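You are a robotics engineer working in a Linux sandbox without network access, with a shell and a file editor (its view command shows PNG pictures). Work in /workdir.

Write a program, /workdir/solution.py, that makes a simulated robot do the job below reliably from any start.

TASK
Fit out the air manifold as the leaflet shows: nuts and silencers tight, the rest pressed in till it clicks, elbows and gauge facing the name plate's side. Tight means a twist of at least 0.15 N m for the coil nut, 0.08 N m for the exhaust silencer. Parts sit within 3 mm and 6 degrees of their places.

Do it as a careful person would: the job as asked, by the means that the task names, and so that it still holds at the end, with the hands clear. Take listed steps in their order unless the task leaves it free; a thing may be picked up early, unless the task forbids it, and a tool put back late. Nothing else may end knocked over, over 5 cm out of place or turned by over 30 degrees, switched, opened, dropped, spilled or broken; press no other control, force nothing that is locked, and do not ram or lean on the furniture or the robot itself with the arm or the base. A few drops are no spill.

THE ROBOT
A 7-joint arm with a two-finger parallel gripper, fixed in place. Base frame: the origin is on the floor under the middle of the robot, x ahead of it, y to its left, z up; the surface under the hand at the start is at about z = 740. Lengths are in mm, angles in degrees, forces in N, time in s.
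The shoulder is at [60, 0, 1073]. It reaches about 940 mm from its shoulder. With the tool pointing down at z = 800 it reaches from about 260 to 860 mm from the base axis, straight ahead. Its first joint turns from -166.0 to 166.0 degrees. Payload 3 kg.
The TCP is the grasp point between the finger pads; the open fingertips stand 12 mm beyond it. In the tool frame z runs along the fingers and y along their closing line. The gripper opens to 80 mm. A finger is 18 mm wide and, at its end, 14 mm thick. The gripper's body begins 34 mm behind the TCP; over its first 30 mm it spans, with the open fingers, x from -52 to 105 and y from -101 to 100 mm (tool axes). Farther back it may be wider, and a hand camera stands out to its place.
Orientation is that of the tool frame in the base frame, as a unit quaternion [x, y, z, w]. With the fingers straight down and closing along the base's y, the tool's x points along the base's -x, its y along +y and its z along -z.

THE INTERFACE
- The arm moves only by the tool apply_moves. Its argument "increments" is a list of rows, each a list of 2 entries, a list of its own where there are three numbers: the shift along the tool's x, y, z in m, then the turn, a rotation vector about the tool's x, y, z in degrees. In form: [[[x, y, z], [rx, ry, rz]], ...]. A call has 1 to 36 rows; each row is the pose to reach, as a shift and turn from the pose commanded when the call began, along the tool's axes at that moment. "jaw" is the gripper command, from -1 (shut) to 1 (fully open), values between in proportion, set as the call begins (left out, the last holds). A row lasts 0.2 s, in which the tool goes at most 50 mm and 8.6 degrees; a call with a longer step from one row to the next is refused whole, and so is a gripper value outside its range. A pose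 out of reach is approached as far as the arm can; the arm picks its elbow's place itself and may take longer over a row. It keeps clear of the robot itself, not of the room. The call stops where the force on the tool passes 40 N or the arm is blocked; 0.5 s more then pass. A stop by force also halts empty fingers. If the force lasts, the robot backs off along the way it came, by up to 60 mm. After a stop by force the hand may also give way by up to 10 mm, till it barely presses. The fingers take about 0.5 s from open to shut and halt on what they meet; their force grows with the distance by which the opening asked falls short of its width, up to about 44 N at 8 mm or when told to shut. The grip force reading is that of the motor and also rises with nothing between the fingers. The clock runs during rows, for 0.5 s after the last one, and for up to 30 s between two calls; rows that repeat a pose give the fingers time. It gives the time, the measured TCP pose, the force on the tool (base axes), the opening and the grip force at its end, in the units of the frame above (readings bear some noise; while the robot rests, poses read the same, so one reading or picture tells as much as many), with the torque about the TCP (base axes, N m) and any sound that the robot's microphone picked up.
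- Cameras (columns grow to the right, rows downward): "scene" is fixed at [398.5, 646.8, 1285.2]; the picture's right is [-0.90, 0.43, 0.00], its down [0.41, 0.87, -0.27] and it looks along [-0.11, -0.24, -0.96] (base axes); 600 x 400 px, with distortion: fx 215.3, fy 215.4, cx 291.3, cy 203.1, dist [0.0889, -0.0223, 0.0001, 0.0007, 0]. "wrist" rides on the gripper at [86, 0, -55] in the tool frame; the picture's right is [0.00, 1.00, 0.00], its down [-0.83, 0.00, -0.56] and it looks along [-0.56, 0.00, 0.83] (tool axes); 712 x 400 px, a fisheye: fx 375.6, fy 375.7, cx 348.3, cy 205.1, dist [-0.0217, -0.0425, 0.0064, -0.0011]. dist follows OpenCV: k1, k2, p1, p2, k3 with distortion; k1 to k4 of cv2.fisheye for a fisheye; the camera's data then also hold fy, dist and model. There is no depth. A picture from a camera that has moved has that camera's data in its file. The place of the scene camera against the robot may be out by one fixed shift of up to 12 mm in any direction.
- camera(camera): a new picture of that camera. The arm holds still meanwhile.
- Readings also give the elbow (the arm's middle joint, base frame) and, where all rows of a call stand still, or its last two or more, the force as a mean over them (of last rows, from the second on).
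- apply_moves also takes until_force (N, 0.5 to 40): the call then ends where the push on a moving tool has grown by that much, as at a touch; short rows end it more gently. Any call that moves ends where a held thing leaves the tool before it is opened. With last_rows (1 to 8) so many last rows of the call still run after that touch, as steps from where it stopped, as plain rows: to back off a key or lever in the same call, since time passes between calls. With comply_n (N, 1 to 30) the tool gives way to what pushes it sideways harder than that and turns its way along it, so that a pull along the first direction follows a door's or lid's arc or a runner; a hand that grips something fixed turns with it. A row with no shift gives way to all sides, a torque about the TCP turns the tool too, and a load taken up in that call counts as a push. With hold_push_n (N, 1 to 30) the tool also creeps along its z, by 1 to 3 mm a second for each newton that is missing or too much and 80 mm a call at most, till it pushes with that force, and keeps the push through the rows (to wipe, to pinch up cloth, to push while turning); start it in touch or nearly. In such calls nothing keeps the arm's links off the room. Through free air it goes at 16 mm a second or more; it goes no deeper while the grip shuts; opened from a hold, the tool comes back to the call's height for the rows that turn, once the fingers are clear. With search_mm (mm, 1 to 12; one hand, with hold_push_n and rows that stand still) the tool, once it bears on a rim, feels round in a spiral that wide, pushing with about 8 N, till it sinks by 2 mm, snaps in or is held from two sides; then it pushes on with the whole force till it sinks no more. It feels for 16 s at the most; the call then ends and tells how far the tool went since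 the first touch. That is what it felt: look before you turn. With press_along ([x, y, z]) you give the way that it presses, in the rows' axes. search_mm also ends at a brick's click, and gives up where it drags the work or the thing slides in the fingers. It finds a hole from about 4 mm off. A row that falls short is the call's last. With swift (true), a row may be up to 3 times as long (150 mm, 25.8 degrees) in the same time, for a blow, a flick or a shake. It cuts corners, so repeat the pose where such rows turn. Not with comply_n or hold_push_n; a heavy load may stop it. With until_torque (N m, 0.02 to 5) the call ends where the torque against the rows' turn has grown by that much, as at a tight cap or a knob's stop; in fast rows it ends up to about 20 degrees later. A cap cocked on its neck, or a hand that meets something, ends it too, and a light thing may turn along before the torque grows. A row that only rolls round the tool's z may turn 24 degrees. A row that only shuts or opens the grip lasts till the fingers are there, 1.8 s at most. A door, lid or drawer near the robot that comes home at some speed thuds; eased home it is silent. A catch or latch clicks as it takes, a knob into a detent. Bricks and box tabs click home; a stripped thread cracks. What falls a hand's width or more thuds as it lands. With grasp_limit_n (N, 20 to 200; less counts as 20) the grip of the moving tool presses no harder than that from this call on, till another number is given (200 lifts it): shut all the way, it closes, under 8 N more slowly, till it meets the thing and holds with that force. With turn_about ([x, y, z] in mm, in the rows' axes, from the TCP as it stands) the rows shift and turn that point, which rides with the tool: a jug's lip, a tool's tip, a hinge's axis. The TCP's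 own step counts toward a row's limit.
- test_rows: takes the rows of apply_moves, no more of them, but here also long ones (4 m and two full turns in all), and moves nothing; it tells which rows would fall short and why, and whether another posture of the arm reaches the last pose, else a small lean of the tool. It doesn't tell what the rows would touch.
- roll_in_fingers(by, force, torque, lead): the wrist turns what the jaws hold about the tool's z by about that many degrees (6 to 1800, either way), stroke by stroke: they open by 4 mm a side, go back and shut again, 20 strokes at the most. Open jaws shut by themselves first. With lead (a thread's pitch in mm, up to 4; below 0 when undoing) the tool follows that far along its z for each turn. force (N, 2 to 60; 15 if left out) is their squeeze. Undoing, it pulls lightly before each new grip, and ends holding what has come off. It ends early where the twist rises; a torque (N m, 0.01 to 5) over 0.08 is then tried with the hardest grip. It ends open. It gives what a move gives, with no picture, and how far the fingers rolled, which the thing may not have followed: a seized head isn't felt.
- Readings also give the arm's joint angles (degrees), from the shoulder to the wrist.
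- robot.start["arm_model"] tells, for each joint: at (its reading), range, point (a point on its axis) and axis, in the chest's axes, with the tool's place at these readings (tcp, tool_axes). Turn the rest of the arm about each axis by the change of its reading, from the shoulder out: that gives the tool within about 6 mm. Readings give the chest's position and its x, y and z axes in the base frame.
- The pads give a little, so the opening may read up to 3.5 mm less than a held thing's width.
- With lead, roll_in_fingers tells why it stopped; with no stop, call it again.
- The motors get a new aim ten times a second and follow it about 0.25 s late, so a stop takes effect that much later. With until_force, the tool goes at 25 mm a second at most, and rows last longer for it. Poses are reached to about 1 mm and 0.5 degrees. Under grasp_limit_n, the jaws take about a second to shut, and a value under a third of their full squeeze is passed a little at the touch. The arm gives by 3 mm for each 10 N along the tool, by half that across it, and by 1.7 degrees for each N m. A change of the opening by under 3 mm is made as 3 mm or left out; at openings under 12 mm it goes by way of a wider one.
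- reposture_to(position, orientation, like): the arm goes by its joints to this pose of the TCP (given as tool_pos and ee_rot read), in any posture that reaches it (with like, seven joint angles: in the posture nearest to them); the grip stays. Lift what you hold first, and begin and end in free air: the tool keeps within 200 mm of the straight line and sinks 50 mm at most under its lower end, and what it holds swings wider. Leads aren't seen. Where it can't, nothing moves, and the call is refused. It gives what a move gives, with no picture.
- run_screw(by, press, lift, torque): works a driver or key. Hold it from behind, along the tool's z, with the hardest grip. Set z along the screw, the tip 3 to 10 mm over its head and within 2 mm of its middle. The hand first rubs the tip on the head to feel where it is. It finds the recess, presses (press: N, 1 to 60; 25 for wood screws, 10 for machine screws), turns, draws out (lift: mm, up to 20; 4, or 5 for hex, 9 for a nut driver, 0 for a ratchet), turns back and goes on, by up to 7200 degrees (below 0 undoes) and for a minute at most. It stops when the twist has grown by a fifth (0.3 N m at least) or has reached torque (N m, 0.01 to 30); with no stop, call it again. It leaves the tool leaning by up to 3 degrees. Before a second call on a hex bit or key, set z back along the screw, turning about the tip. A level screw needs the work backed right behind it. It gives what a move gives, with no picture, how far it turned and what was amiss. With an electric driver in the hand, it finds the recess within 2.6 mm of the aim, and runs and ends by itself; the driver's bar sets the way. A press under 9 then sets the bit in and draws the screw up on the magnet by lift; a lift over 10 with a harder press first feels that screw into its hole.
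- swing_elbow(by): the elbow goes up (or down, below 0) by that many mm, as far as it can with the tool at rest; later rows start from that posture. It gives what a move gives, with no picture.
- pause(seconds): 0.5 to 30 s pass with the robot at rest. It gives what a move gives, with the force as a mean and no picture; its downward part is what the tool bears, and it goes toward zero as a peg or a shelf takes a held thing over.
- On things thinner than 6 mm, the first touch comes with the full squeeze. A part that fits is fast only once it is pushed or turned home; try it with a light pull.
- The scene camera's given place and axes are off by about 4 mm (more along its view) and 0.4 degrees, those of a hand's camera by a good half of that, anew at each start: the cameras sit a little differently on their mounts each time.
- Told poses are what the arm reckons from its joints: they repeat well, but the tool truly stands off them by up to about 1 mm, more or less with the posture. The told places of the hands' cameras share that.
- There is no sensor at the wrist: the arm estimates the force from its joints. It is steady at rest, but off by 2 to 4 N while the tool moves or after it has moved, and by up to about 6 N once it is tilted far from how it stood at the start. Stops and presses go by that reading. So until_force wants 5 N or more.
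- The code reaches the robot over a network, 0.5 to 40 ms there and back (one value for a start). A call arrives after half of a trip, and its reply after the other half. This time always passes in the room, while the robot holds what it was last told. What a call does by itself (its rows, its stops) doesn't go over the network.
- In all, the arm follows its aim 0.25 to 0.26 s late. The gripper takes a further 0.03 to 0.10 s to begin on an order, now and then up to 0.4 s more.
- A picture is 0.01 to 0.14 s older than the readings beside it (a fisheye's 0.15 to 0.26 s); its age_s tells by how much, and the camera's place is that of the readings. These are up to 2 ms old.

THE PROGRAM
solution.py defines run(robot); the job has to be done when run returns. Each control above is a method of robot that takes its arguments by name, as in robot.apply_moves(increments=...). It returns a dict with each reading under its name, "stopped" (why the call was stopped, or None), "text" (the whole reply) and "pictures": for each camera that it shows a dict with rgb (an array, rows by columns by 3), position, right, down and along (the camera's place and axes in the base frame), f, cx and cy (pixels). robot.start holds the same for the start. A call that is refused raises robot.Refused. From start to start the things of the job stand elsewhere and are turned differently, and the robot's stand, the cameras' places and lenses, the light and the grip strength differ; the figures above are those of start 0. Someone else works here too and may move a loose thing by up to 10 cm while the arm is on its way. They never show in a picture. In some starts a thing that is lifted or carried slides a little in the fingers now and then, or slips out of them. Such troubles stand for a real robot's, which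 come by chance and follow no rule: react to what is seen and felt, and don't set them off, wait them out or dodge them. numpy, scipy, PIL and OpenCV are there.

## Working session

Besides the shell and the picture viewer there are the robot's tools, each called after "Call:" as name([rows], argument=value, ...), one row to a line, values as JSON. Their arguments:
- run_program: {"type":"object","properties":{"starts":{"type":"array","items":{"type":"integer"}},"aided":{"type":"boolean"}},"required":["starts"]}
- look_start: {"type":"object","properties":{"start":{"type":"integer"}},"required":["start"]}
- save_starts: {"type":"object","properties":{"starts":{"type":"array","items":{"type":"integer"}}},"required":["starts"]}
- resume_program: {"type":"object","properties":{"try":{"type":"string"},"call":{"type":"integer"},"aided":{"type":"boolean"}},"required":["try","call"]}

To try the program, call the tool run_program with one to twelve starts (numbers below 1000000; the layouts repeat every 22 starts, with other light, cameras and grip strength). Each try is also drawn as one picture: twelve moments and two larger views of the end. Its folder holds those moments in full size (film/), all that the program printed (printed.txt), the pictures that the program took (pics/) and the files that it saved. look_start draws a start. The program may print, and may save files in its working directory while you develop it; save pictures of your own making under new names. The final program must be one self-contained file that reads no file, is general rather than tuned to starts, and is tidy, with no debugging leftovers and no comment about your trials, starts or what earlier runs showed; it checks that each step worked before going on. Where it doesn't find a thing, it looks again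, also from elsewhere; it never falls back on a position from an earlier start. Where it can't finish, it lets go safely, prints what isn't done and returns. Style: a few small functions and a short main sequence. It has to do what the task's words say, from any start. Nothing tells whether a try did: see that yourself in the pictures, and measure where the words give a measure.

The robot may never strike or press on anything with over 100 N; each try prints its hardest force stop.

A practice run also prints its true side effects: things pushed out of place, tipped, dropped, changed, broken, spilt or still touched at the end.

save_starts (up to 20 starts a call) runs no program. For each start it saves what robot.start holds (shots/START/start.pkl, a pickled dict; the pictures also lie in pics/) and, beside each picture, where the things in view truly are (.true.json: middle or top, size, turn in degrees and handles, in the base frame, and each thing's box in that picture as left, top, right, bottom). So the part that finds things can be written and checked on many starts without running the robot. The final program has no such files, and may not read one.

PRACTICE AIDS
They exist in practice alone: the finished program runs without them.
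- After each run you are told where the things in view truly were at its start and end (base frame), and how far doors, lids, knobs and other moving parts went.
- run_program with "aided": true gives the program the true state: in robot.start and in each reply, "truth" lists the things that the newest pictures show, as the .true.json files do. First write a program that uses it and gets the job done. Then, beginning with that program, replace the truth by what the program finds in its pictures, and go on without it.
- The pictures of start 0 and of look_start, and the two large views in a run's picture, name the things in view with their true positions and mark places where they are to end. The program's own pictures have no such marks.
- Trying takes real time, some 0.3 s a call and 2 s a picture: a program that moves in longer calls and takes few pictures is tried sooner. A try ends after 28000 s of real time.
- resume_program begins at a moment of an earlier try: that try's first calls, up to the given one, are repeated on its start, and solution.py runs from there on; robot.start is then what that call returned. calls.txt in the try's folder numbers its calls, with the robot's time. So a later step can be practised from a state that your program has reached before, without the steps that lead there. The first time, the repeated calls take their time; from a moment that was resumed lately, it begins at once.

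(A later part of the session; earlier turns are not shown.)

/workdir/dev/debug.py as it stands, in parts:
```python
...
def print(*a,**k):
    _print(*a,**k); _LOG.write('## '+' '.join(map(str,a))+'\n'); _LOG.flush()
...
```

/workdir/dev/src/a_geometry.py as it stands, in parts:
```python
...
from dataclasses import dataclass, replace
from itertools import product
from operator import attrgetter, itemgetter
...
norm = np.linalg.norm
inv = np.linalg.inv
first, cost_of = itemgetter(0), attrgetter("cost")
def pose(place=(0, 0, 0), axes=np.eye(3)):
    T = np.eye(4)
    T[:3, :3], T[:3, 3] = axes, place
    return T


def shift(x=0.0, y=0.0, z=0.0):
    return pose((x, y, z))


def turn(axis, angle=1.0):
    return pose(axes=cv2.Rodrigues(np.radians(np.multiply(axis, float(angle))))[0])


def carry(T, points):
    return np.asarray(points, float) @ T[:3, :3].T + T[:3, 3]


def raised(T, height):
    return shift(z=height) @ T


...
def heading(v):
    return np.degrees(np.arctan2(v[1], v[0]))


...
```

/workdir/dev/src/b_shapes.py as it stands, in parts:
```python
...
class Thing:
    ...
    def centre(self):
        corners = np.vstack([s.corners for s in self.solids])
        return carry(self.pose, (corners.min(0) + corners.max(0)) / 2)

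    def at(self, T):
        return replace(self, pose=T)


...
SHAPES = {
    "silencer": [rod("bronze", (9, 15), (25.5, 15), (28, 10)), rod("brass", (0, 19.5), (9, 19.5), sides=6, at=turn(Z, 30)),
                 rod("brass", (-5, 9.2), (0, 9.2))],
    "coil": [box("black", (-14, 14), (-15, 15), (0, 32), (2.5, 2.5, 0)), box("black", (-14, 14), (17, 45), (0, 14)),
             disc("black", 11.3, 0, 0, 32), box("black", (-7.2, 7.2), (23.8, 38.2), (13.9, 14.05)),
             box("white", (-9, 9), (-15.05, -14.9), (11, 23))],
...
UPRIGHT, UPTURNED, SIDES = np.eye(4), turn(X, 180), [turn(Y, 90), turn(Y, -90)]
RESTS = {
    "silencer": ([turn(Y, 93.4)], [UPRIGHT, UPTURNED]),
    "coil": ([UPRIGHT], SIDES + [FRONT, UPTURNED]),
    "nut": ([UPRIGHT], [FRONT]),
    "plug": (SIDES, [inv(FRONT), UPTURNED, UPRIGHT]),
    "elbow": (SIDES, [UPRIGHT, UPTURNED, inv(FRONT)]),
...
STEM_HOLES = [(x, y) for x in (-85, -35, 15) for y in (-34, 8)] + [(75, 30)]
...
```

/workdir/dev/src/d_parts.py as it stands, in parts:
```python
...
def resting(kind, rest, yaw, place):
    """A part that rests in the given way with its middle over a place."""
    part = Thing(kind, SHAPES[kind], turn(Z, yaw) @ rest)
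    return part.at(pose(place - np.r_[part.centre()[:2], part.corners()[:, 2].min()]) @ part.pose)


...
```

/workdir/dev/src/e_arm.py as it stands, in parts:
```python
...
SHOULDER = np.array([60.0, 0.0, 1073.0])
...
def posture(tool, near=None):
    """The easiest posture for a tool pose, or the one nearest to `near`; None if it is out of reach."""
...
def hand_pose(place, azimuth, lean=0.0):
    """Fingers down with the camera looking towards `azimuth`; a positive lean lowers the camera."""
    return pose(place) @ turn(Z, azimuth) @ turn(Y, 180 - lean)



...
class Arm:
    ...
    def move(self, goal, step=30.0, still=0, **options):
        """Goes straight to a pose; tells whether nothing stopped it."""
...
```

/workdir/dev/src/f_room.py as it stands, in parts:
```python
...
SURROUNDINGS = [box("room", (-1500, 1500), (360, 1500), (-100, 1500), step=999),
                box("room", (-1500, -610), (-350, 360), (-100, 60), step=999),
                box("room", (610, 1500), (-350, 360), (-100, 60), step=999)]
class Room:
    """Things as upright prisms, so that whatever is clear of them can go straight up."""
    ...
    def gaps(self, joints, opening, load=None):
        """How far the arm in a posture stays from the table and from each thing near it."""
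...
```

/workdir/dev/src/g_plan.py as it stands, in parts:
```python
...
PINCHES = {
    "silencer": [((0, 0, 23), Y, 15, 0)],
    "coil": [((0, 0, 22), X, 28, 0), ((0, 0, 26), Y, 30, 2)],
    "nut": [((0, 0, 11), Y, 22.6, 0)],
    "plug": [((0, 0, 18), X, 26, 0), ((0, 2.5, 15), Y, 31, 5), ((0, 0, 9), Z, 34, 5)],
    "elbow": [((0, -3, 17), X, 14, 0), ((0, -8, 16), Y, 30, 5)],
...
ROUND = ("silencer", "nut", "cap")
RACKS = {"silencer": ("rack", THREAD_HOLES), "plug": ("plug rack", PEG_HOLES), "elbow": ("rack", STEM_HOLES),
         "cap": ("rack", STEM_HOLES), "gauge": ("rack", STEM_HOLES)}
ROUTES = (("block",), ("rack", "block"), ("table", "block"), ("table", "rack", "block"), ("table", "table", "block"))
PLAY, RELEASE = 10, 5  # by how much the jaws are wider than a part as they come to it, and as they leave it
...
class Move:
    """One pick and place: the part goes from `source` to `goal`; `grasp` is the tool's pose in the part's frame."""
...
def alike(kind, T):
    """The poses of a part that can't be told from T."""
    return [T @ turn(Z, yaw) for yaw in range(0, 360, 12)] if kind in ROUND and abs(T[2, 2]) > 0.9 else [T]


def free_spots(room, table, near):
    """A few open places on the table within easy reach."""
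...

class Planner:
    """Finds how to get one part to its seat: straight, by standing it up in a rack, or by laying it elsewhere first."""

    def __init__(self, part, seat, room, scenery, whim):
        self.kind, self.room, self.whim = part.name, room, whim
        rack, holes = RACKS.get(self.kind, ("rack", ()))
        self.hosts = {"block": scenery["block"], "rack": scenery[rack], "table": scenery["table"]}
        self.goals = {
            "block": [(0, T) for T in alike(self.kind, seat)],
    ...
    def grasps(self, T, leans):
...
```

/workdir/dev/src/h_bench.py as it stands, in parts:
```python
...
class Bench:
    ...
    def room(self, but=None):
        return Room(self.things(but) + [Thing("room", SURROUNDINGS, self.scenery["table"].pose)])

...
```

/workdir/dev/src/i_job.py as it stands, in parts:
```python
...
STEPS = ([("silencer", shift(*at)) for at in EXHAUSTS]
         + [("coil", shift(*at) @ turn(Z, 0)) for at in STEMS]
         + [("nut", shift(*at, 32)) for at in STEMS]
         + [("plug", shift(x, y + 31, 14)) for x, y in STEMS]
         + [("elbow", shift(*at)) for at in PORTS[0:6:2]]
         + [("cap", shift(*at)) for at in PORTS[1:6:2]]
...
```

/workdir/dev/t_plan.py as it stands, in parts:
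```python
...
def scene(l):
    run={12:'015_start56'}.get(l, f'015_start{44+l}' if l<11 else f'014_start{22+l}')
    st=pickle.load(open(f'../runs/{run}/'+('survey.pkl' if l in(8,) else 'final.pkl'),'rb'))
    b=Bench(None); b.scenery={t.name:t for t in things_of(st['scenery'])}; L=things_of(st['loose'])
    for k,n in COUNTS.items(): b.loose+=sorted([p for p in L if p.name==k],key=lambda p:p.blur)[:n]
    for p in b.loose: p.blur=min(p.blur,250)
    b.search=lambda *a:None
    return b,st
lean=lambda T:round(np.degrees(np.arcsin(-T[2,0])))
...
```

```bash
cd /workdir/dev && cat > t1.py <<'E'
from t_plan import *
b,st=scene(0)
for p in b.loose:
    if p.name=='silencer':
        print(p.centre(),p.pose[:3,2],norm((p.centre()-SHOULDER)[:2]), carry(inv(b.scenery['table'].pose),p.centre()))
        P=Planner(p,b.scenery['block'].pose@STEPS[1][1],b.room(p),b.scenery,lambda:0)
        for c,src,g,w in P.grasps(p.pose,range(-60,31,10)):
            T=src@g; q=posture(T); print(round(heading(-T[:3,0]*np.sign(1))),lean(T),round(c,1),None if q is None else b.room(p).gaps(q,25).min().round(1))
print(b.scenery['leaflet'].pose[:3,3],carry(inv(b.scenery['table'].pose),b.scenery['leaflet'].pose[:3,3]))
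E
python t1.py
```

```text
[499.  576.2 748.3] [-0.6  0.8 -0.1] 724.3850946135034 [-129.9   73.9    8.3]
-55 -60 inf -40.3
-55 -50 inf -37.0
-55 -40 inf -34.2
-55 -30 inf -32.0
-55 -20 inf -30.4
-55 -10 inf -31.4
-55 0 inf -34.1
-55 10 inf -35.9
-55 20 inf -38.3
-55 30 inf -41.1
125 -60 inf None
125 -50 inf None
125 -40 inf -44.3
125 -30 inf -41.1
125 -20 inf -38.3
125 -10 inf -35.9
125 0 inf -34.1
125 10 inf -31.4
125 20 inf -30.4
125 30 inf -32.0
[399.  224.4 748.4] [ 0.7 -0.7 -0.1] 406.5116989120164 [  46.2 -246.7    8.3]
137 -60 inf -13.1
137 -50 inf -9.0
137 -40 inf -2.3
137 -30 5.8 2.1
137 -20 4.1 2.1
137 -10 3.6 2.1
137 0 3.5 2.1
137 10 3.5 2.1
137 20 5.0 2.1
137 30 inf -3.4
-43 -60 inf -11.2
-43 -50 inf -9.0
-43 -40 inf -6.5
-43 -30 inf -0.4
-43 -20 4.0 2.1
-43 -10 3.5 2.1
-43 0 3.5 2.1
-43 10 4.0 2.1
-43 20 5.0 2.1
-43 30 7.1 2.1
[581.7 557.5 740. ] [-57.9 118.8   0. ]
```

```bash
cd /workdir/dev && cat > t1.py <<'E'
from t_plan import *
for l in range(22):
    b,st=scene(l); B=b.scenery['block'].pose; L=inv(b.scenery['table'].pose); out=[]
    room=Room([b.scenery['leaflet'],Thing("room", SURROUNDINGS, b.scenery["table"].pose)])
    for kind,seat in STEPS[:2]+STEPS[5:8]:
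        P=carry(B@seat,(0,0,26 if kind=='silencer' else 14)); g=[];ok=0
        for az in range(0,360,15):
            q=posture(hand_pose(P,az))
            if q is not None: ok+=1; g.append(room.gaps(q,35)[1:].min(initial=999))
        out.append(f'{min(g):.0f}/{ok}')
    print(l,(L@B)[:2,3],round(heading((L@B)[:,0])),(L@b.scenery['leaflet'].pose)[:2,3],out,[round(norm((carry(B@s,(0,0,0))-SHOULDER)[:2])) for k,s in (STEPS[0],STEPS[1],STEPS[-1])])
E
python t1.py
```

```text
0 [  24.4 -115.8] 3 [-57.9 118.8] ['128/24', '169/24', '152/24', '155/24', '148/24'] [584, 542, 527]
1 [ -6.7 -12.4] -22 [ 25.3 120.4] ['84/24', '122/24', '64/24', '44/24', '84/24'] [660, 616, 747]
2 [  1.3 -21. ] 0 [ -7.3 127.2] ['58/24', '98/24', '77/24', '78/24', '76/24'] [528, 482, 558]
3 [ -20.2 -113.5] 169 [ 58.7 122.8] ['160/24', '120/24', '180/24', '196/24', '170/24'] [553, 594, 514]
4 [-239.6 -240.7] 8 [-15.4 130.3] ['999/24', '999/24', '999/24', '195/24', '999/24'] [571, 529, 679]
5 [-28.5 -51.8] -89 [ -9.9 133.2] ['999/24', '999/24', '121/24', '64/24', '177/24'] [480, 487, 715]
6 [-1.2  5. ] 7 [ 28.1 119. ] ['15/24', '55/24', '47/24', '55/24', '39/24'] [643, 599, 599]
7 [ 27.3 -10. ] 174 [  3. 132.] ['81/24', '41/24', '96/24', '104/24', '89/24'] [613, 658, 616]
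8 [ -11.3 -230.9] -179 [ 63.8 129.9] ['999/24', '999/24', '999/24', '999/24', '999/24'] [479, 521, 464]
9 [ 6.6 16.4] -12 [ 24.3 130. ] ['46/24', '87/24', '47/24', '37/24', '56/24'] [657, 612, 719]
10 [  -4.7 -254. ] -5 [ 50.4 132.8] ['999/24', '999/24', '999/24', '999/24', '999/24'] [455, 409, 481]
11 [ 40.3 -24.3] 3 [  8.3 132.5] ['57/24', '97/24', '83/24', '88/24', '78/24'] [753, 708, 727]
12 [ 26.2 -25. ] -172 [ 64.4 112.4] ['96/24', '56/24', '89/24', '84/24', '94/24'] [598, 643, 617]
13 [ -0.3 -21.6] 0 [ -1.  123.7] ['56/24', '96/24', '74/24', '74/24', '73/24'] [704, 658, 685]
14 [14.6 38.2] 3 [-18.2 121. ] ['0/24', '41/24', '20/24', '21/24', '19/24'] [779, 734, 727]
15 [  3.5 -19.8] 0 [-11.5 130.6] ['64/24', '105/24', '79/24', '77/24', '80/24'] [647, 602, 647]
16 [  8.  -18.4] 0 [ 65.5 132.1] ['62/24', '103/24', '77/24', '76/24', '78/24'] [654, 609, 636]
17 [ -49.  -109.7] 76 [  2.6 131.3] ['58/24', '66/24', '170/24', '999/24', '115/24'] [703, 690, 477]
18 [ -22.8 -119.2] 114 [-19.1 132.5] ['86/24', '69/24', '186/24', '999/24', '135/24'] [672, 689, 471]
19 [9.3 0.1] 6 [ 79.6 124.9] ['25/24', '65/24', '60/24', '70/24', '50/24'] [637, 592, 594]
20 [  30.3 -213.8] -179 [ 15.9 135.6] ['999/24', '999/24', '999/24', '999/24', '999/24'] [431, 475, 440]
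21 [  64.6 -110.6] 3 [-40.9 128.5] ['140/24', '180/24', '159/24', '161/24', '158/24'] [585, 542, 531]
```

```bash
cd /workdir/dev && grep -n -i "roll" ../runs/009_start2/printed.txt ../runs/011_start2/printed.txt | cut -c1-420 | head -20; grep -n "roll" e1.py e2.py exp_lib.py
```

```text
../runs/009_start2/printed.txt:36:roll t 70.7 [579.0, 119.6, 826.8] F [-1.0, 0.7, 1.8] T [0.06, -0.1, -0.08] gap 35.0 0.0 fingers rolled: 360.0 | strokes: 3
../runs/009_start2/printed.txt:38:roll t 99.8 [579.1, 119.7, 825.3] F [-0.7, -0.8, 1.3] T [0.16, -0.19, -0.08] gap 34.7 0.1 fingers rolled: 360.0 | strokes: 4
../runs/009_start2/printed.txt:40:roll t 128.3 [579.2, 119.6, 824.1] F [-1.2, -0.7, 0.2] T [0.22, -0.25, -0.06] gap 35.0 0.0 fingers rolled: 360.0 | strokes: 4
../runs/009_start2/printed.txt:42:roll t 156.7 [579.4, 119.6, 823.2] F [0.7, 0.4, 0.4] T [-0.03, -0.04, 0.04] gap 35.0 0.1 fingers rolled: 360.0 | strokes: 4
../runs/009_start2/printed.txt:44:roll t 185.5 [578.6, 119.8, 822.1] F [-0.1, 0.3, 1.2] T [0.09, -0.19, -0.09] gap 35.0 0.1 fingers rolled: 360.0 | strokes: 4
../runs/009_start2/printed.txt:46:roll t 214.0 [578.4, 119.9, 821.6] F [-0.6, 0.2, 0.7] T [0.05, -0.12, -0.1] gap 35.0 0.0 fingers rolled: 360.0 | strokes: 4
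../runs/009_start2/printed.txt:48:roll t 226.5 [578.9, 119.8, 821.5] F [-0.3, -0.7, 0.4] T [0.17, -0.02, -0.01] gap 35.0 0.1 fingers rolled: 2.0 | strokes: 2 | stopped: the twist at the wrist rose to the torque asked for
../runs/009_start2/printed.txt:50:roll t 238.9 [579.0, 119.8, 821.6] F [-0.5, 0.2, 0.5] T [0.09, -0.2, -0.08] gap 35.0 0.1 fingers rolled: 0.0 | strokes: 2 | stopped: the twist at the wrist rose to the torque asked for
../runs/011_start2/printed.txt:84:roll t 156.3 [541.3, 2.8, 799.0] F [0.9, -0.8, -0.3] T [0.2, -0.02, -0.04] gap 23.2 0.0 fingers rolled: 360.0 | strokes: 4
../runs/011_start2/printed.txt:86:roll t 184.1 [541.9, 2.7, 798.6] F [-0.2, 0.3, -0.2] T [-0.01, -0.13, -0.16] gap 24.4 0.0 fingers rolled: 360.0 | strokes: 4
../runs/011_start2/printed.txt:88:roll t 211.7 [541.2, 2.7, 798.7] F [-0.8, 0.3, 0.9] T [-0.07, -0.16, -0.06] gap 24.4 0.1 fingers rolled: 360.0 | strokes: 4
../runs/011_start2/printed.txt:90:roll t 246.1 [541.5, 2.7, 798.4] F [0.3, 0.8, -0.6] T [-0.03, -0.12, -0.03] gap 24.4 0.1 fingers rolled: 323.0 | strokes: 5 | stopped: the twist at the wrist rose to the torque asked for
../runs/011_start2/printed.txt:92:roll t 257.8 [542.0, 2.8, 798.3] F [-1.3, 0.0, 0.5] T [0.03, -0.19, -0.04] gap 24.4 0.1 fingers rolled: 2.0 | strokes: 2 | stopped: the twist at the wrist rose to the torque asked for
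../runs/011_start2/printed.txt:94:roll t 269.7 [542.3, 2.7, 798.3] F [-0.2, -0.2, 1.0] T [0.01, -0.11, -0.05] gap 24.4 0.1 fingers rolled: 2.0 | strokes: 2 | stopped: the twist at the wrist rose to the torque asked for
e1.py:23:        a.note(robot.roll_in_fingers(by=360,lead=1.0,torque=0.2),'roll'); a.aim=a.tool; a.truth(a.pic('nut_roll%d'%k),'nut')
e2.py:30:        a.note(robot.roll_in_fingers(by=360,lead=1.0,torque=0.12),'roll'); a.aim=a.tool; a.truth(a.pic('sil_roll%d'%k),'sil')
```

```bash
cd /workdir/dev && python - <<'E'
p='src/g_plan.py'; s=open(p).read()
a=s.index('class Planner')
s=s[:a]+'''def skewed_pinches(part):
    """Pinches across a lying part from all sides; it turns in the jaws as they shut, so they only serve to move it."""
    corners = np.vstack([s.corners for s in part.solids])
    centre = (corners.min(0) + corners.max(0)) / 2
    lines = [turn(Z, yaw)[:3, 0] @ part.pose[:3, :3] for yaw in range(0, 180, 10)]
    widths = [2 * abs((corners - centre) @ line).max() for line in lines]
    return [(centre, line, width, width / 10) for line, width in zip(lines, widths) if width + PLAY <= 80]


class Planner:
    """Finds how to get one part to its seat: straight, by standing it up in a rack, or by laying it elsewhere first."""

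    def __init__(self, part, seat, room, scenery, whim):
        self.kind, self.room, self.whim = part.name, room, whim
        rack, holes = RACKS.get(self.kind, ("rack", ()))
        spots = free_spots(room, scenery["table"], part.centre())
        rests = RESTS[self.kind][0] + (SIDES if self.kind == "coil" else [])
        self.hosts = {"block": scenery["block"], "rack": scenery[rack], "table": scenery["table"], "aside": scenery["table"]}
        self.goals = {
            "block": [(0, T) for T in alike(self.kind, seat)],
            "rack": [(0, scenery[rack].pose @ shift(*at) @ turn(Z, yaw)) for at in holes for yaw in range(0, 360, 15)],
            "table": [(drop / 2, raised(resting(self.kind, rest, yaw, spot).pose, drop))
                      for spot, rest, yaw, drop in product(spots, rests, range(0, 360, 30), (0, 12))],
            "aside": [(0, resting(self.kind, part.pose, yaw, spot).pose) for spot, yaw in product(spots, range(0, 360, 30))],
        }

    def grasps(self, part, pinches, leans):
        floor = part.corners()[:, 2].min()
        for source, (centre, axis, width, cost) in product(alike(self.kind, part.pose), pinches):
            closing = source[:3, :3] @ axis
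            for side, lean in product((90, -90), leans) if abs(closing[2]) < 0.2 else ():
                tool = hand_pose(carry(source, centre), heading(closing) + side, lean) @ shift(z=-3)
                tool = raised(tool, max(0, floor + 2 - carry(tool, [(-9, 0, 12), (9, 0, 12)])[:, 2].min()))
                yield cost + (lean / 60) ** 2 + self.room.cost(tool, width + PLAY), source, inv(source) @ tool, width

    def moves(self, part, stage):
        """The best move to each goal of a stage, the cheapest first."""
        upright = stage == "block" and self.kind != "coil"
        pinches = skewed_pinches(part) if stage == "aside" and self.kind != "nut" else PINCHES[self.kind]
        leans = (0,) if upright else range(-60, 31, 15 if stage == "aside" else 5)
        grasps = {}
        for grasp in sorted(self.grasps(part, pinches, leans), key=first):
            if np.isfinite(grasp[0]) and len(grasps) < 40:
                grasps.setdefault((grasp[2].round(1) + 0.0).tobytes(), grasp)
        moves = []
        for extra, goal in self.goals[stage]:
            options = [Move(cost + extra + self.room.cost(goal @ grasp, width + RELEASE) + self.whim(),
                            part, source, grasp, width, goal, self.hosts[stage])
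                       for cost, source, grasp, width in grasps.values()
                       if (goal @ grasp)[2, 2] < -(0.995 if upright else 0.85 if stage == "block" else 0.33)]
            moves += [min(options, key=cost_of)] if options else []
        return sorted((move for move in moves if np.isfinite(move.cost)), key=cost_of)

    def first_move(self, part, route):
        """The move that begins a route, if all of the route can be done."""
        return next((move for move in self.moves(part, route[0])[:40]
                     if len(route) == 1 or self.first_move(part.at(move.goal), route[1:])), None)


'''
s=s.replace('''ROUTES = (("block",), ("rack", "block"), ("table", "block"), ("table", "rack", "block"), ("table", "table", "block"))''',
'''ROUTES = (("block",), ("rack", "block"), ("table", "block"), ("table", "rack", "block"), ("table", "table", "block"), ("aside",))''')
open(p,'w').write(s)
E
(timeout 570 python t_plan.py 0 1 2 3 4 5 6 7 8 9 10 > /tmp/p1.txt 2>&1 &) ; timeout 570 python t_plan.py 11 12 13 14 15 16 17 18 19 20 21 > /tmp/p2.txt 2>&1; cat /tmp/p1.txt /tmp/p2.txt
```

```text
0 sil:trb sil:t(10)trb coi:b coi:b coi:b nut:b nut:b nut:b plu:p(16)b plu:tp(12)b plu:t(11)p(12)b elb:r(13)b elb:r(13)b elb:t(14)r(12)b cap:r(9)b cap:tr(9)b cap:tr(9)b gau:rb moves 38 cpu 95 worst 23
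1 sil:trb sil:t(10)rb coi:b coi:b coi:b nut:b nut:b nut:b plu:tp(12)b plu:tp(12)b plu:tp(12)b elb:r(11)b elb:r(12)b elb:t(11)r(11)b cap:ttrb cap:ttrb cap:t(10)tttt gau:r(9)b moves 43 cpu 242 worst 48
2 sil:rb sil:trb coi:b coi:b coi:b nut:b nut:b nut:b plu:p(12)b plu:t*p(11)b plu:t(9)p(11)b elb:r(11)b elb:r(13)b elb:t(10)r(13)b cap:tr(9)b cap:ttrb cap:ttttt gau:t(11)r(10)b moves 41 cpu 198 worst 31
11 sil:trb sil:t(11)rb coi:b coi:b coi:b nut:b nut:b nut:t(12)b plu:p(12)b plu:tp(12)b plu:t(13)p(12)b elb:r(12)b elb:r(11)b elb:FAIL cap:trb cap:trb cap:ttrb gau:t(12)r(9)b moves 38 cpu 131 worst 35
12 sil:rb sil:t(10)rb coi:b coi:b coi:b nut:b nut:b nut:b plu:p(11)b plu:tp(12)b plu:p(11)b elb:r(12)b elb:t(13)r(12)b elb:t(10)t(11)r(12)b cap:r(12)b cap:tr(10)b cap:t(9)tr(10)b gau:rb moves 38 cpu 80 worst 12
```

```bash
cd /workdir/dev && cat > t1.py <<'E'
from t_plan import *
b,st=scene(1); B=b.scenery['block'].pose; b.loose=[]
for i,(kind,seat) in enumerate(STEPS):
    room=b.room()
    if kind in('cap','elbow','gauge','plug','nut'):
        for centre,axis,w,c in PINCHES[kind][:2 if kind=='cap' else 1]:
            out=[]
            for az in (range(0,360,15) if kind in ROUND else [heading(axis)+90,heading(axis)-90]):
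                q=posture(hand_pose(carry(B@seat,centre),heading(B[:,0])+az)@shift(z=-3))
                out.append(np.nan if q is None else room.gaps(q,w+5).min())
            print(kind,seat[:2,3],centre[2],np.array(out))
    b.fitted.append(Thing(kind,SHAPES[kind],B@seat))
E
python t1.py
```

```text
nut [ 0. 14.] 11 [2. 2. 2. 2. 2. 2. 2. 2. 2. 2. 2. 2. 2. 2. 2. 2. 2. 2. 2. 2. 2. 2. 2. 2.]
nut [-64.  14.] 11 [2. 2. 2. 2. 2. 2. 2. 2. 2. 2. 2. 2. 2. 2. 2. 2. 2. 2. 2. 2. 2. 2. 2. 2.]
nut [64. 14.] 11 [2. 2. 2. 2. 2. 2. 2. 2. 2. 2. 2. 2. 2. 2. 2. 2. 2. 2. 2. 2. 2. 2. 2. 2.]
plug [ 0. 45.] 18 [8.1 8.1]
plug [-64.  45.] 18 [8.1 8.1]
plug [64. 45.] 18 [8.1 8.1]
elbow [-80. -26.] 17 [8. 8.]
elbow [-16. -26.] 17 [7.9 7.9]
elbow [ 48. -26.] 17 [7.9 7.9]
cap [-48. -26.] 12 [-3.8 -4.  -4.2 -3.5 -1.8 -2.  -1.  -2.  -1.8  0.4  2.9 -0.4 -3.8 -4.  -4.2 -3.5 -1.8 -2.  -1.  -2.  -1.8  0.4  2.9 -0.4]
cap [-48. -26.] 16 [-3.8 -4.  -4.  -3.5 -1.4 -1.8 -0.5 -1.8 -1.4  0.8  4.4  0.1 -3.8 -4.  -4.  -3.5 -1.4 -1.8 -0.5 -1.8 -1.4  0.8  4.4  0.1]
cap [ 16. -26.] 12 [-3.8 -4.  -4.2 -3.5 -1.8 -2.  -1.  -2.  -1.8  0.4  2.9 -0.4 -3.8 -4.  -4.2 -3.5 -1.8 -2.  -1.  -2.  -1.8  0.4  2.9 -0.4]
cap [ 16. -26.] 16 [-3.8 -4.  -4.  -3.5 -1.4 -1.8 -0.5 -1.8 -1.4  0.8  4.4  0.1 -3.8 -4.  -4.  -3.5 -1.4 -1.8 -0.5 -1.8 -1.4  0.8  4.4  0.1]
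cap [ 80. -26.] 12 [-3.8 -4.  -4.2 -3.5  0.  -2.  -1.  -2.  -1.8  0.4  2.9 -0.4 -3.8 -4.  -4.2 -3.5  0.  -2.  -1.  -2.  -1.8  0.4  2.9 -0.4]
cap [ 80. -26.] 16 [-3.8 -4.  -4.  -3.5  0.2 -1.8 -0.5 -1.6 -1.4  0.8  4.4  0.1 -3.8 -4.  -4.  -3.5  0.2 -1.8 -0.5 -1.6 -1.4  0.8  4.4  0.1]
gauge [-117.    0.] 36 [21. 21.]
```

```bash
cd /workdir/dev && cat > t1.py <<'E'
from t_plan import *
for l in (1,2,11,0,5):
  b,st=scene(l); B=b.scenery['block'].pose
  b.loose=[p for p in b.loose if p.name in('gauge',)]
  b.fitted=[Thing(k,SHAPES[k],B@s) for k,s in STEPS[:16]]
  room=b.room(); R=b.scenery['rack'].pose
  print(l,R[:2,3],round(heading(R[:,0])), 'radial',round(heading(R[:3,3]-SHOULDER)),round(norm((R[:3,3]-SHOULDER)[:2])))
  for ln in (-60,-65,-70,40):
    for pz in (12,16):
      ok={}
      for at in STEM_HOLES:
        for az in range(0,360,15):
            T=hand_pose(carry(R,(*at,pz)),az,ln)@shift(z=-3)
            T=T@pose(-5*np.array([np.sin(np.radians(ln+90)),0,0])*0)
            c=room.cost(T,19)
            if np.isfinite(c): ok.setdefault(at,[]).append((az,round(c)))
      print('  ',ln,pz,sum(map(len,ok.values())),min([c for v in ok.values() for a,c in v],default=None),sorted({a for v in ok.values() for a,c in v}))
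  seat=B@STEPS[16][1]
  print('   seat',[(az,round(room.cost(hand_pose(carry(seat,(0,0,12)),heading(seat[:,0])+az)@shift(z=-3),19),1)) for az in (138,144,150,156,162,318,324,330,336,342)])
E
python t1.py
```

```text
1 [240.1 700.5] -45 radial 76 723
   -60 12 0 None []
   -60 16 23 2 [180, 195, 210, 225, 240, 255, 270, 285, 300, 315]
   -65 12 0 None []
   -65 16 19 2 [180, 195, 210, 225, 240, 270, 300]
   -70 12 0 None []
   -70 16 14 3 [180, 195, 210, 225, 240]
   40 12 0 None []
   40 16 57 3 [0, 15, 30, 45, 60, 75, 90, 105, 120, 135, 180, 330, 345]
   seat [(138, np.float64(10.4)), (144, np.float64(9.5)), (150, np.float64(8.7)), (156, np.float64(7.9)), (162, np.float64(9.6)), (318, np.float64(11.2)), (324, np.float64(10.6)), (330, np.float64(10.1)), (336, np.float64(9.9)), (342, np.float64(11.3))]
2 [515.3 425.4] -90 radial 43 623
   -60 12 0 None []
   -60 16 24 2 [0, 120, 135, 150, 165, 180, 195, 210, 240, 345]
   -65 12 0 None []
   -65 16 22 2 [120, 135, 150, 165, 180, 195, 210, 240]
   -70 12 0 None []
   -70 16 18 3 [120, 135, 150, 165, 180, 195, 210]
   40 12 0 None []
   40 16 88 3 [0, 15, 30, 45, 60, 75, 90, 135, 150, 165, 180, 195, 210, 225, 240, 255, 270, 285, 300, 315, 330, 345]
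   seat [(138, np.float64(10.4)), (144, np.float64(9.5)), (150, np.float64(8.7)), (156, np.float64(7.9)), (162, np.float64(9.6)), (318, np.float64(12.0)), (324, np.float64(10.9)), (330, np.float64(9.7)), (336, np.float64(8.7)), (342, np.float64(10.1))]
11 [276.9 735.8] -45 radial 74 767
   -60 12 0 None []
   -60 16 24 2 [180, 195, 210, 225, 240, 255, 270, 285, 300, 315, 330]
   -65 12 0 None []
   -65 16 20 2 [180, 195, 210, 225, 240, 270, 285, 300]
   -70 12 0 None []
   -70 16 14 3 [180, 195, 210, 225, 240, 285]
   40 12 0 None []
   40 16 51 3 [0, 15, 30, 45, 60, 75, 90, 105, 120, 135, 165, 345]
   seat [(138, np.float64(10.4)), (144, np.float64(9.4)), (150, np.float64(8.6)), (156, np.float64(7.9)), (162, np.float64(9.5)), (318, np.float64(11.9)), (324, np.float64(10.5)), (330, np.float64(9.4)), (336, np.float64(8.4)), (342, np.float64(9.8))]
0 [276.  594.5] -45 radial 70 633
   -60 12 0 None []
   -60 16 25 2 [0, 135, 150, 165, 180, 195, 210, 225, 240, 270, 285, 330, 345]
   -65 12 0 None []
   -65 16 20 2 [150, 165, 180, 195, 210, 225, 240, 270, 345]
   -70 12 0 None []
   -70 16 13 4 [150, 195, 210, 225, 240]
   40 12 0 None []
   40 16 92 3 [0, 15, 30, 45, 60, 75, 90, 105, 120, 135, 150, 165, 180, 195, 210, 225, 240, 255, 270, 285, 300, 315, 330, 345]
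   seat [(138, np.float64(10.5)), (144, np.float64(9.6)), (150, np.float64(8.8)), (156, np.float64(8.0)), (162, np.float64(9.7)), (318, np.float64(11.1)), (324, np.float64(10.0)), (330, np.float64(9.1)), (336, np.float64(8.2)), (342, np.float64(9.8))]
5 [205.  664.1] -45 radial 78 680
   -60 12 0 None []
   -60 16 27 2 [0, 165, 180, 195, 210, 225, 240, 255, 270, 285, 300, 315, 330, 345]
   -65 12 0 None []
   -65 16 16 2 [165, 180, 195, 210, 225, 240, 270, 285]
   -70 12 0 None []
   -70 16 12 3 [165, 180, 195, 210, 225, 240]
   40 12 0 None []
   40 16 65 3 [0, 15, 30, 45, 60, 75, 90, 105, 120, 135, 150, 165, 180, 195, 210, 225, 285, 300, 315, 330, 345]
   seat [(138, np.float64(10.4)), (144, np.float64(9.4)), (150, np.float64(8.6)), (156, np.float64(7.9)), (162, np.float64(9.5)), (318, np.float64(10.4)), (324, np.float64(9.4)), (330, np.float64(8.6)), (336, np.float64(7.9)), (342, np.float64(9.5))]
```

```bash
cd /workdir/dev && cat > t1.py <<'E'
from t_plan import *
b,st=scene(1); B=b.scenery['block'].pose
caps=[p for p in b.loose if p.name=='cap']
b.loose=[p for p in b.loose if p.name in('gauge',)]
b.fitted=[Thing(k,SHAPES[k],B@s) for k,s in STEPS[:16]]
room=b.room(); seat=B@STEPS[16][1]
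for p in caps:
    P=Planner(p,seat,room,b.scenery,lambda:0)
    print(p.centre(),round(norm((p.centre()-SHOULDER)[:2])),heading(-p.pose[:,2]),[ (round(s[0]),round(s[1]),round(norm((s-SHOULDER)[:2]))) for s in free_spots(room,b.scenery['table'],p.centre())])
    print([(lean(s@g),round(g[2,3],1),round(c,1)) for c,s,g,w in P.grasps(p,PINCHES['cap'],range(-60,31,5)) if np.isfinite(c) and abs(lean(s@g))>19])
    M=P.moves(p,'rack'); print(len(M))
    M=P.moves(p,'table'); print(len(M),[len(P.moves(p.at(m.goal),'rack')) for m in M[:40]])
q=caps[0].at(b.scenery['rack'].pose@shift(*STEM_HOLES[0])); print([round(m.cost,1) for m in P.moves(q,'block')])
for r in (300,350,400,450,500,550,600,650,700,750,800,850):
    print(r,''.join('#' if np.isfinite(Room([b.scenery['block'].at(shift(5000))]).cost(hand_pose((60+r,0,753.5),az,25),24)) else '.' for az in range(-180,180,15)),''.join('#' if np.isfinite(Room([b.scenery['block'].at(shift(5000))]).cost(hand_pose((60+r,0,753.5),az,-50),24)) else '.' for az in range(-180,180,15)))
E
python t1.py
```

```text
[124.8 636.6 747. ] 640 -85.19202243559609 [(87, 600, 600), (143, 543, 549), (30, 656, 657), (200, 487, 506)]
[(-50, np.float64(9.7), np.float64(7.5)), (-45, np.float64(9.9), np.float64(6.0)), (-40, np.float64(10.1), np.float64(5.2)), (-35, np.float64(10.3), np.float64(4.4)), (-30, np.float64(10.5), np.float64(3.8)), (-25, np.float64(10.7), np.float64(3.6)), (-20, np.float64(11.0), np.float64(3.5)), (20, np.float64(13.0), np.float64(3.6)), (25, np.float64(13.3), np.float64(4.3)), (-35, np.float64(13.7), np.float64(4.6)), (-30, np.float64(13.5), np.float64(3.6)), (-25, np.float64(13.3), np.float64(3.3)), (-20, np.float64(13.0), np.float64(3.2)), (20, np.float64(11.0), np.float64(3.3)), (25, np.float64(10.7), np.float64(3.5)), (30, np.float64(10.5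), np.float64(3.8)), (-50, np.float64(13.7), np.float64(9.5)), (-45, np.float64(13.9), np.float64(8.0)), (-40, np.float64(14.1), np.float64(7.1)), (-35, np.float64(14.3), np.float64(6.4)), (-30, np.float64(14.5), np.float64(5.8)), (-25, np.float64(14.7), np.float64(5.6)), (-20, np.float64(15.0), np.float64(5.5)), (20, np.float64(17.0), np.float64(5.6)), (25, np.float64(17.3), np.float64(6.2)), (30, np.float64(17.5), np.float64(8.2)), (-35, np.float64(17.7), np.float64(6.7)), (-30, np.float64(17.5), np.float64(5.6)), (-25, np.float64(17.3), np.float64(5.4)), (-20, np.float64(17.0), np.float64(5.2)), (20, np.float64(15.0), np.float64(5.3)), (25, np.float64(14.7), np.float64(5.5)), (30, np.float64(14.5), np.float64(5.8))]
0
96 [0, 0, 0, 0, 0, 0, 0, 0, 0, 0, 0, 0, 0, 0, 0, 0, 0, 0, 0, 0, 0, 0, 0, 0, 0, 0, 0, 0, 0, 0, 0, 0, 0, 0, 0, 0, 0, 0, 0, 0]
[365.1 712.5 747. ] 775 -44.64595064351807 [(172, 515, 527), (115, 571, 574), (58, 628, 628), (398, 345, 483)]
[(-25, np.float64(10.7), np.float64(7.3)), (-20, np.float64(11.0), np.float64(6.4)), (-25, np.float64(14.7), np.float64(9.3)), (-20, np.float64(15.0), np.float64(8.4))]
0
96 [0, 0, 0, 0, 0, 0, 0, 0, 0, 0, 0, 0, 0, 0, 0, 0, 0, 0, 0, 0, 0, 0, 0, 0, 0, 0, 0, 0, 0, 0, 0, 0, 0, 0, 0, 0, 0, 0, 0, 0]
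[171.3 442.5 747.1] 456 -52.337847442601706 [(200, 458, 479), (143, 515, 522), (87, 571, 572), (30, 628, 629)]
[(-50, np.float64(9.7), np.float64(4.6)), (-45, np.float64(9.9), np.float64(4.5)), (-40, np.float64(10.1), np.float64(4.3)), (-35, np.float64(10.3), np.float64(4.2)), (-30, np.float64(10.5), np.float64(4.0)), (-25, np.float64(10.7), np.float64(3.9)), (-20, np.float64(11.0), np.float64(3.7)), (20, np.float64(13.0), np.float64(4.3)), (25, np.float64(13.3), np.float64(4.2)), (30, np.float64(13.5), np.float64(4.2)), (-50, np.float64(14.3), np.float64(3.8)), (-45, np.float64(14.1), np.float64(3.6)), (-40, np.float64(13.9), np.float64(3.5)), (-35, np.float64(13.7), np.float64(3.4)), (-30, np.float64(13.5), np.float64(3.3)), (-25, np.float64(13.3), np.float64(3.3)), (-20, np.float64(13.0), np.float64(3.2)), (20, np.float64(11.0), np.float64(3.7)), (25, np.float64(10.7), np.float64(3.9)), (30, np.float64(10.5), np.float64(4.0)), (-50, np.float64(13.7), np.float64(6.6)), (-45, np.float64(13.9), np.float64(6.5)), (-40, np.float64(14.1), np.float64(6.3)), (-35, np.float64(14.3), np.float64(6.2)), (-30, np.float64(14.5), np.float64(6.0)), (-25, np.float64(14.7), np.float64(6.0)), (-20, np.float64(15.0), np.float64(5.7)), (20, np.float64(17.0), np.float64(6.3)), (25, np.float64(17.3), np.float64(6.2)), (30, np.float64(17.5), np.float64(6.2)), (-50, np.float64(18.3), np.float64(5.8)), (-45, np.float64(18.1), np.float64(5.6)), (-40, np.float64(17.9), np.float64(5.5)), (-35, np.float64(17.7), np.float64(5.4)), (-30, np.float64(17.5), np.float64(5.3)), (-25, np.float64(17.3), np.float64(5.3)), (-20, np.float64(17.0), np.float64(5.2)), (20, np.float64(15.0), np.float64(5.7)), (25, np.float64(14.7), np.float64(6.0)), (30, np.float64(14.5), np.float64(6.0))]
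0
96 [0, 0, 0, 0, 0, 0, 0, 0, 0, 0, 0, 0, 0, 0, 0, 0, 0, 0, 0, 0, 0, 0, 0, 0, 0, 0, 0, 0, 0, 0, 0, 0, 0, 0, 0, 0, 0, 0, 0, 0]
[np.float64(7.2), np.float64(7.2), np.float64(8.4), np.float64(8.4)]
300 ........................ ........................
350 ........................ ........................
400 ........................ ........................
450 ........................ ........................
500 ........................ ........................
550 ........................ ........................
600 ........................ ........................
650 ........................ ........................
700 ........................ ........................
750 ........................ ........................
800 ........................ ........................
850 ........................ ........................
```

```bash
cd /workdir/dev && python - <<'E'
p='src/g_plan.py'; s=open(p).read()
a=s.index('    def grasps(self')
s=s[:a]+'''    def grasps(self, part, stage):
        """The ways to grip a part where it is for a stage: cost, the part's pose, the grasp and the width."""
        upright = stage == "block" and self.kind != "coil"
        steepness = 0.995 if upright else 0.85 if stage == "block" else 0.33
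        pinches = skewed_pinches(part) if stage == "aside" and self.kind != "nut" else PINCHES[self.kind]
        leans = (0,) if upright else range(-60, 31, 15 if stage == "aside" else 5)
        floor, ups = part.corners()[:, 2].min(), np.array([goal[2, :3] for _, goal in self.goals[stage]])
        for source, (centre, axis, width, cost) in product(alike(self.kind, part.pose), pinches):
            closing = source[:3, :3] @ axis
            for side, lean in product((90, -90), leans) if abs(closing[2]) < 0.2 else ():
                tool = hand_pose(carry(source, centre), heading(closing) + side, lean) @ shift(z=-3)
                tool = raised(tool, max(0, floor + 2 - carry(tool, [(-9, 0, 12), (9, 0, 12)])[:, 2].min()))
                grasp = inv(source) @ tool
                serves = ups @ grasp[:3, 2] < -steepness
                if serves.any() and np.isfinite(self.room.cost(tool, width + PLAY)):
                    yield cost + (lean / 60) ** 2 + self.room.cost(tool, width + PLAY), source, grasp, width, serves

    def moves(self, part, stage):
        """The best move to each goal of a stage, the cheapest first."""
        grasps, moves = {}, []
        for grasp in sorted(self.grasps(part, stage), key=first):
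            grasps.setdefault((grasp[2].round(1) + 0.0).tobytes(), grasp)
        for k, (extra, goal) in enumerate(self.goals[stage]):
            options = (Move(cost + extra + self.room.cost(goal @ grasp, width + RELEASE) + self.whim(),
                            part, source, grasp, width, goal, self.hosts[stage])
                       for cost, source, grasp, width, serves in grasps.values() if serves[k])
            moves += sorted(islice((move for move in options if np.isfinite(move.cost)), 4), key=cost_of)[:1]
        return sorted(moves, key=cost_of)

    def first_move(self, part, route):
        """The move that begins a route, if all of the route can be done."""
        return next((move for move in self.moves(part, route[0])[:60]
                     if len(route) == 1 or self.first_move(part.at(move.goal), route[1:])), None)


'''
s=s.replace(''' ("table", "table", "block"), ("aside",))''',''' ("aside",))''')
s=s.replace("range(0, 360, 12)] if kind in ROUND","range(0, 360, 10)] if kind in ROUND")
open(p,'w').write(s)
p='src/a_geometry.py'; s=open(p).read()
s=s.replace("from itertools import product","from itertools import islice, product")
open(p,'w').write(s)
E
cat > all_plan.sh <<'E'
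export OMP_NUM_THREADS=1 OPENBLAS_NUM_THREADS=1
python t_plan.py 0 1 2 3 4 5 6 7 8 9 10 > /tmp/p1.txt 2>&1 &
python t_plan.py 11 12 13 14 15 16 17 18 19 20 21 > /tmp/p2.txt 2>&1
wait; cat /tmp/p1.txt /tmp/p2.txt
E
sh all_plan.sh
```

```text
0 sil:trb sil:t(10)trb coi:b coi:b coi:b nut:b nut:b nut:b plu:p(13)b plu:p(16)b plu:t(11)p(12)b elb:r(13)b elb:r(13)b elb:t(14)r(12)b cap:r(9)b cap:r(9)b cap:rb gau:rb moves 35 cpu 48 worst 10
1 sil:trb sil:t(10)rb coi:b coi:b coi:b nut:b nut:b nut:b plu:p(13)b plu:p(18)b plu:tp(12)b elb:r(11)b elb:r(12)b elb:t(11)r(11)b cap:rb cap:rb cap:trb gau:r(9)b moves 35 cpu 39 worst 6
2 sil:rb sil:trb coi:b coi:b coi:b nut:b nut:b nut:b plu:p(12)b plu:p(16)b plu:t*p(16)b elb:r(11)b elb:r(13)b elb:t(10)r(13)b cap:rb cap:rb cap:trb gau:t(11)rb moves 35 cpu 52 worst 9
3 sil:rb sil:rb coi:b coi:b coi:b nut:b nut:b nut:b plu:p(12)b plu:tp(11)b plu:t(11)p(13)b elb:r(11)b elb:r(13)b elb:t(11)r(11)b cap:r(9)b cap:trb cap:trb gau:t(12)r(9)b moves 36 cpu 56 worst 9
4 sil:rb sil:trb coi:b coi:b coi:b nut:b nut:b nut:b plu:p(11)b plu:p(11)b plu:p(11)b elb:t(12)r(11)b elb:t(11)r(11)b elb:t(16)r(12)b cap:rb cap:r(10)b cap:tr(10)b gau:r(9)b moves 35 cpu 46 worst 6
5 sil:trb sil:trb coi:b coi:b coi:b nut:b nut:b nut:b plu:p(12)b plu:p(12)b plu:p(16)b elb:t(11)r(12)b elb:t(11)r(12)b elb:t(15)r(12)b cap:r(9)b cap:r(11)b cap:t(10)r(9)b gau:r(9)b moves 36 cpu 51 worst 7
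Traceback (most recent call last):
  File "/workdir/dev/t_plan.py", line 38, in <module>
    for l in sys.argv[1:]: simulate(int(l),len(sys.argv)==2)
                           ~~~~~~~~^^^^^^^^^^^^^^^^^^^^^^^^^
  File "/workdir/dev/t_plan.py", line 17, in simulate
    try: m=next_move(b,kind,seat,0)
           ~~~~~~~~~^^^^^^^^^^^^^^^
  File "/workdir/dev/src/i_job.py", line 25, in next_move
    move = min(next(filter(None, moves), []), key=lambda m: m.cost + m.part.blur / 30, default=None)
               ~~~~^^^^^^^^^^^^^^^^^^^^^^^^^
  File "/workdir/dev/src/i_job.py", line 24, in <genexpr>
    moves = ([move for move in map(Planner.first_move, planners, parts, [route] * len(parts)) if move] for route in ROUTES)
                               ~~~^^^^^^^^^^^^^^^^^^^^^^^^^^^^^^^^^^^^^^^^^^^^^^^^^^^^^^^^^^^
  File "/workdir/dev/src/g_plan.py", line 106, in first_move
    return next((move for move in self.moves(part, route[0])[:60]
                                  ~~~~~~~~~~^^^^^^^^^^^^^^^^
  File "/workdir/dev/src/g_plan.py", line 95, in moves
    for grasp in sorted(self.grasps(part, stage), key=first):
                 ~~~~~~^^^^^^^^^^^^^^^^^^^^^^^^^^^^^^^^^^^^^
  File "/workdir/dev/src/g_plan.py", line 88, in grasps
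    serves = ups @ grasp[:3, 2] < -steepness
             ~~~~^~~~~~~~~~~~~~
ValueError: matmul: Input operand 1 has a mismatch in its core dimension 0, with gufunc signature (n?,k),(k,m?)->(n?,m?) (size 3 is different from 0)
Traceback (most recent call last):
  File "/workdir/dev/t_plan.py", line 38, in <module>
    for l in sys.argv[1:]: simulate(int(l),len(sys.argv)==2)
                           ~~~~~~~~^^^^^^^^^^^^^^^^^^^^^^^^^
  File "/workdir/dev/t_plan.py", line 17, in simulate
    try: m=next_move(b,kind,seat,0)
           ~~~~~~~~~^^^^^^^^^^^^^^^
  File "/workdir/dev/src/i_job.py", line 25, in next_move
    move = min(next(filter(None, moves), []), key=lambda m: m.cost + m.part.blur / 30, default=None)
               ~~~~^^^^^^^^^^^^^^^^^^^^^^^^^
  File "/workdir/dev/src/i_job.py", line 24, in <genexpr>
    moves = ([move for move in map(Planner.first_move, planners, parts, [route] * len(parts)) if move] for route in ROUTES)
                               ~~~^^^^^^^^^^^^^^^^^^^^^^^^^^^^^^^^^^^^^^^^^^^^^^^^^^^^^^^^^^^
  File "/workdir/dev/src/g_plan.py", line 106, in first_move
    return next((move for move in self.moves(part, route[0])[:60]
                                  ~~~~~~~~~~^^^^^^^^^^^^^^^^
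  File "/workdir/dev/src/g_plan.py", line 95, in moves
    for grasp in sorted(self.grasps(part, stage), key=first):
                 ~~~~~~^^^^^^^^^^^^^^^^^^^^^^^^^^^^^^^^^^^^^
  File "/workdir/dev/src/g_plan.py", line 88, in grasps
    serves = ups @ grasp[:3, 2] < -steepness
             ~~~~^~~~~~~~~~~~~~
ValueError: matmul: Input operand 1 has a mismatch in its core dimension 0, with gufunc signature (n?,k),(k,m?)->(n?,m?) (size 3 is different from 0)
```

```bash
cd /workdir/dev && cat > t1.py <<'E'
from t_plan import *
for l in (6,11):
    b,st=scene(l); room=b.room(); table=b.scenery['table']
    print([(p.name,carry(inv(table.pose),p.centre()).round().tolist()) for p in b.loose if p.name=='elbow'])
    for p in b.loose:
        s=free_spots(b.room(p),table,p.centre())
        if len(s)<4: print(l,p.name,p.centre(),len(s))
E
python t1.py; python t_plan.py 11 2>&1 | grep -v "^ " | tail -8
```

```text
[('elbow', [-445.0, 88.0, 7.0]), ('elbow', [-214.0, -158.0, 7.0]), ('elbow', [8.0, -102.0, 7.0])]
[('elbow', [-124.0, -156.0, 7.0]), ('elbow', [14.0, 66.0, 7.0]), ('elbow', [-341.0, -181.0, 7.0])]
silencer [305.9 658.7 771.5] block [621.5 430.5 774.6] 0 0 15 0.2
coil [406.7 364.5 756.1] block [559.5 536.4 774.6] 0 0 28 0.6
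coil [634.7 144.9 756.2] block [512.  579.2 774.6] 0 0 28 0.8
coil [603.4 263.4 756.1] block [607.  493.5 774.6] 0 0 28 1.0
nut [406.  437.7 746.1] block [559.5 536.3 806.6] 0 0 22.6 6.8
nut [474.9 452.5 746.1] block [512.  579.2 806.6] 0 0 22.6 6.7
Traceback (most recent call last):
ValueError: matmul: Input operand 1 has a mismatch in its core dimension 0, with gufunc signature (n?,k),(k,m?)->(n?,m?) (size 3 is different from 0)
```

```bash
cd /workdir/dev && sed -i 's/np.array(\[goal\[2, :3\] for _, goal in self.goals\[stage\]\])/np.reshape([goal[2, :3] for _, goal in self.goals[stage]], (-1, 3))/' src/g_plan.py && sed -i 's/t_plan.py 0 1 2 3 4 5 6 7 8 9 10/t_plan.py 6 7 8 9 10 19 20 21/; s/t_plan.py 11 12 13 14 15 16 17 18 19 20 21/t_plan.py 11 12 13 14 15 16 17 18/' all_plan.sh && sh all_plan.sh
```

```text
6 sil:trb sil:trb coi:b coi:b coi:b nut:b nut:b nut:t*b plu:p(14)b plu:p(17)b plu:p(16)b elb:r(20)b elb:t(10)r(12)b elb:t(11)r(13)b cap:r(10)b cap:r(10)b cap:tr(9)b gau:rb moves 36 cpu 45 worst 7
7 sil:trb sil:t(10)rb coi:b coi:b coi:b nut:b nut:b nut:b(13) plu:p(12)b plu:p(13)b plu:p(12)b elb:t(11)r(12)b elb:t(12)r(12)b elb:t(10)r(11)b cap:rb cap:r(9)b cap:r(10)b gau:t(12)rb moves 36 cpu 52 worst 10
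8 sil:rb sil:t(10)rb coi:b coi:b coi:b nut:b nut:b nut:b plu:p(15)b plu:p(13)b plu:p(15)b elb:r(11)b elb:r(13)b elb:t(13)r(11)b cap:r(10)b cap:tr(16)b cap:tr(10)b gau:r(9)b moves 34 cpu 40 worst 5
9 sil:t(9)rb sil:t(10)rb coi:b coi:b coi:b nut:b nut:b nut:b plu:p(12)b plu:p(12)b plu:p(13)b elb:r(12)b elb:r(12)b elb:t(11)r(12)b cap:rb cap:rb cap:tr(9)b gau:r(10)b moves 34 cpu 32 worst 5
10 sil:trb sil:t(10)rb coi:b coi:b coi:b nut:b nut:b nut:b plu:p(12)b plu:p(13)b plu:t(12)p(15)b elb:r(12)b elb:r(12)b elb:t(11)r(11)b cap:rb cap:rb cap:tr(13)b gau:t(11)r(13)b moves 36 cpu 42 worst 7
19 sil:rb sil:trb coi:b coi:b coi:b nut:b nut:b nut:b plu:p(12)b plu:p(13)b plu:p(12)b elb:b elb:r(11)b elb:t(11)r(12)b cap:rb cap:rb cap:t(10)rb gau:r(10)b moves 32 cpu 39 worst 7
20 sil:rb sil:trb coi:b coi:b coi:b nut:b nut:b nut:tb plu:p(11)b plu:p(12)b plu:p(12)b elb:r(11)b elb:r(12)b elb:t(11)r(11)b cap:rb cap:rb cap:trb gau:r(9)b moves 34 cpu 56 worst 8
21 sil:trb sil:t(9)rb coi:b coi:b coi:b nut:b nut:b nut:b plu:p(12)b plu:t(12)p(12)b plu:FAIL elb:r(11)b elb:r(11)b elb:t(10)r(11)b cap:rb cap:r(10)b cap:tr(17)b gau:r(9)b moves 33 cpu 34 worst 6
11 sil:trb sil:t(11)rb coi:b coi:b coi:b nut:b nut:b nut:t(12)b plu:p(12)b plu:p(13)b plu:t(13)p(12)b elb:r(12)b elb:r(11)b elb:FAIL cap:rb cap:rb cap:r(9)b gau:t(12)r(9)b moves 33 cpu 37 worst 8
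12 sil:rb sil:t(10)rb coi:b coi:b coi:b nut:b nut:b nut:b plu:p(11)b plu:p(15)b plu:p(12)b elb:r(12)b elb:t(13)r(12)b elb:t(10)t(11)r(12)b cap:rb cap:r(12)b cap:t(9)rb gau:rb moves 35 cpu 39 worst 6
13 sil:rb sil:tr(10)b coi:b coi:b coi:b nut:b nut:b nut:b plu:p(14)b plu:tp(16)b plu:t(14)p(11)b elb:r(11)b elb:r(11)b elb:t(11)r(11)b cap:rb cap:rb cap:tr(9)b gau:FAIL moves 33 cpu 46 worst 7
14 sil:rb sil:rb coi:b coi:b coi:b nut:b nut:b nut:b plu:p(12)b plu:t(10)p(12)b plu:t(12)p(12)b elb:r(11)b elb:t(10)r(11)b elb:t(11)r(12)b cap:r(9)b cap:rb cap:t(12)rb gau:rb moves 35 cpu 30 worst 5
15 sil:rb sil:t(10)rb coi:b coi:b coi:b nut:b nut:b nut:FAIL plu:p(11)b plu:p(12)b plu:t(9)p(11)b elb:r(11)b elb:t(10)r(11)b elb:t(11)r(12)b cap:rb cap:trb cap:FAIL gau:r(9)b moves 32 cpu 31 worst 4
16 sil:rb sil:rb coi:b coi:b coi:b nut:b nut:b nut:b plu:p(12)b plu:p(15)b plu:t(12)p(14)b elb:r(11)b elb:r(11)b elb:t(15)r(11)b cap:rb cap:r(10)b cap:trb gau:FAIL moves 31 cpu 36 worst 6
17 sil:rb sil:trb coi:b coi:b coi:b nut:b nut:b nut:b plu:p(12)b plu:p(12)b plu:tp(11)b elb:r(11)b elb:r(12)b elb:t(11)r(11)b cap:r(10)b cap:tr(12)b cap:t(10)rb gau:t(14)rb moves 36 cpu 35 worst 4
18 sil:trb sil:t(9)r(10)b coi:b coi:b coi:b nut:b nut:b nut:b plu:p(12)b plu:p(16)b plu:p(17)b elb:t(11)r(14)b elb:t(12)r(11)b elb:t(15)r(11)b cap:rb cap:r(9)b cap:tr(10)b gau:rb moves 36 cpu 56 worst 8
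```

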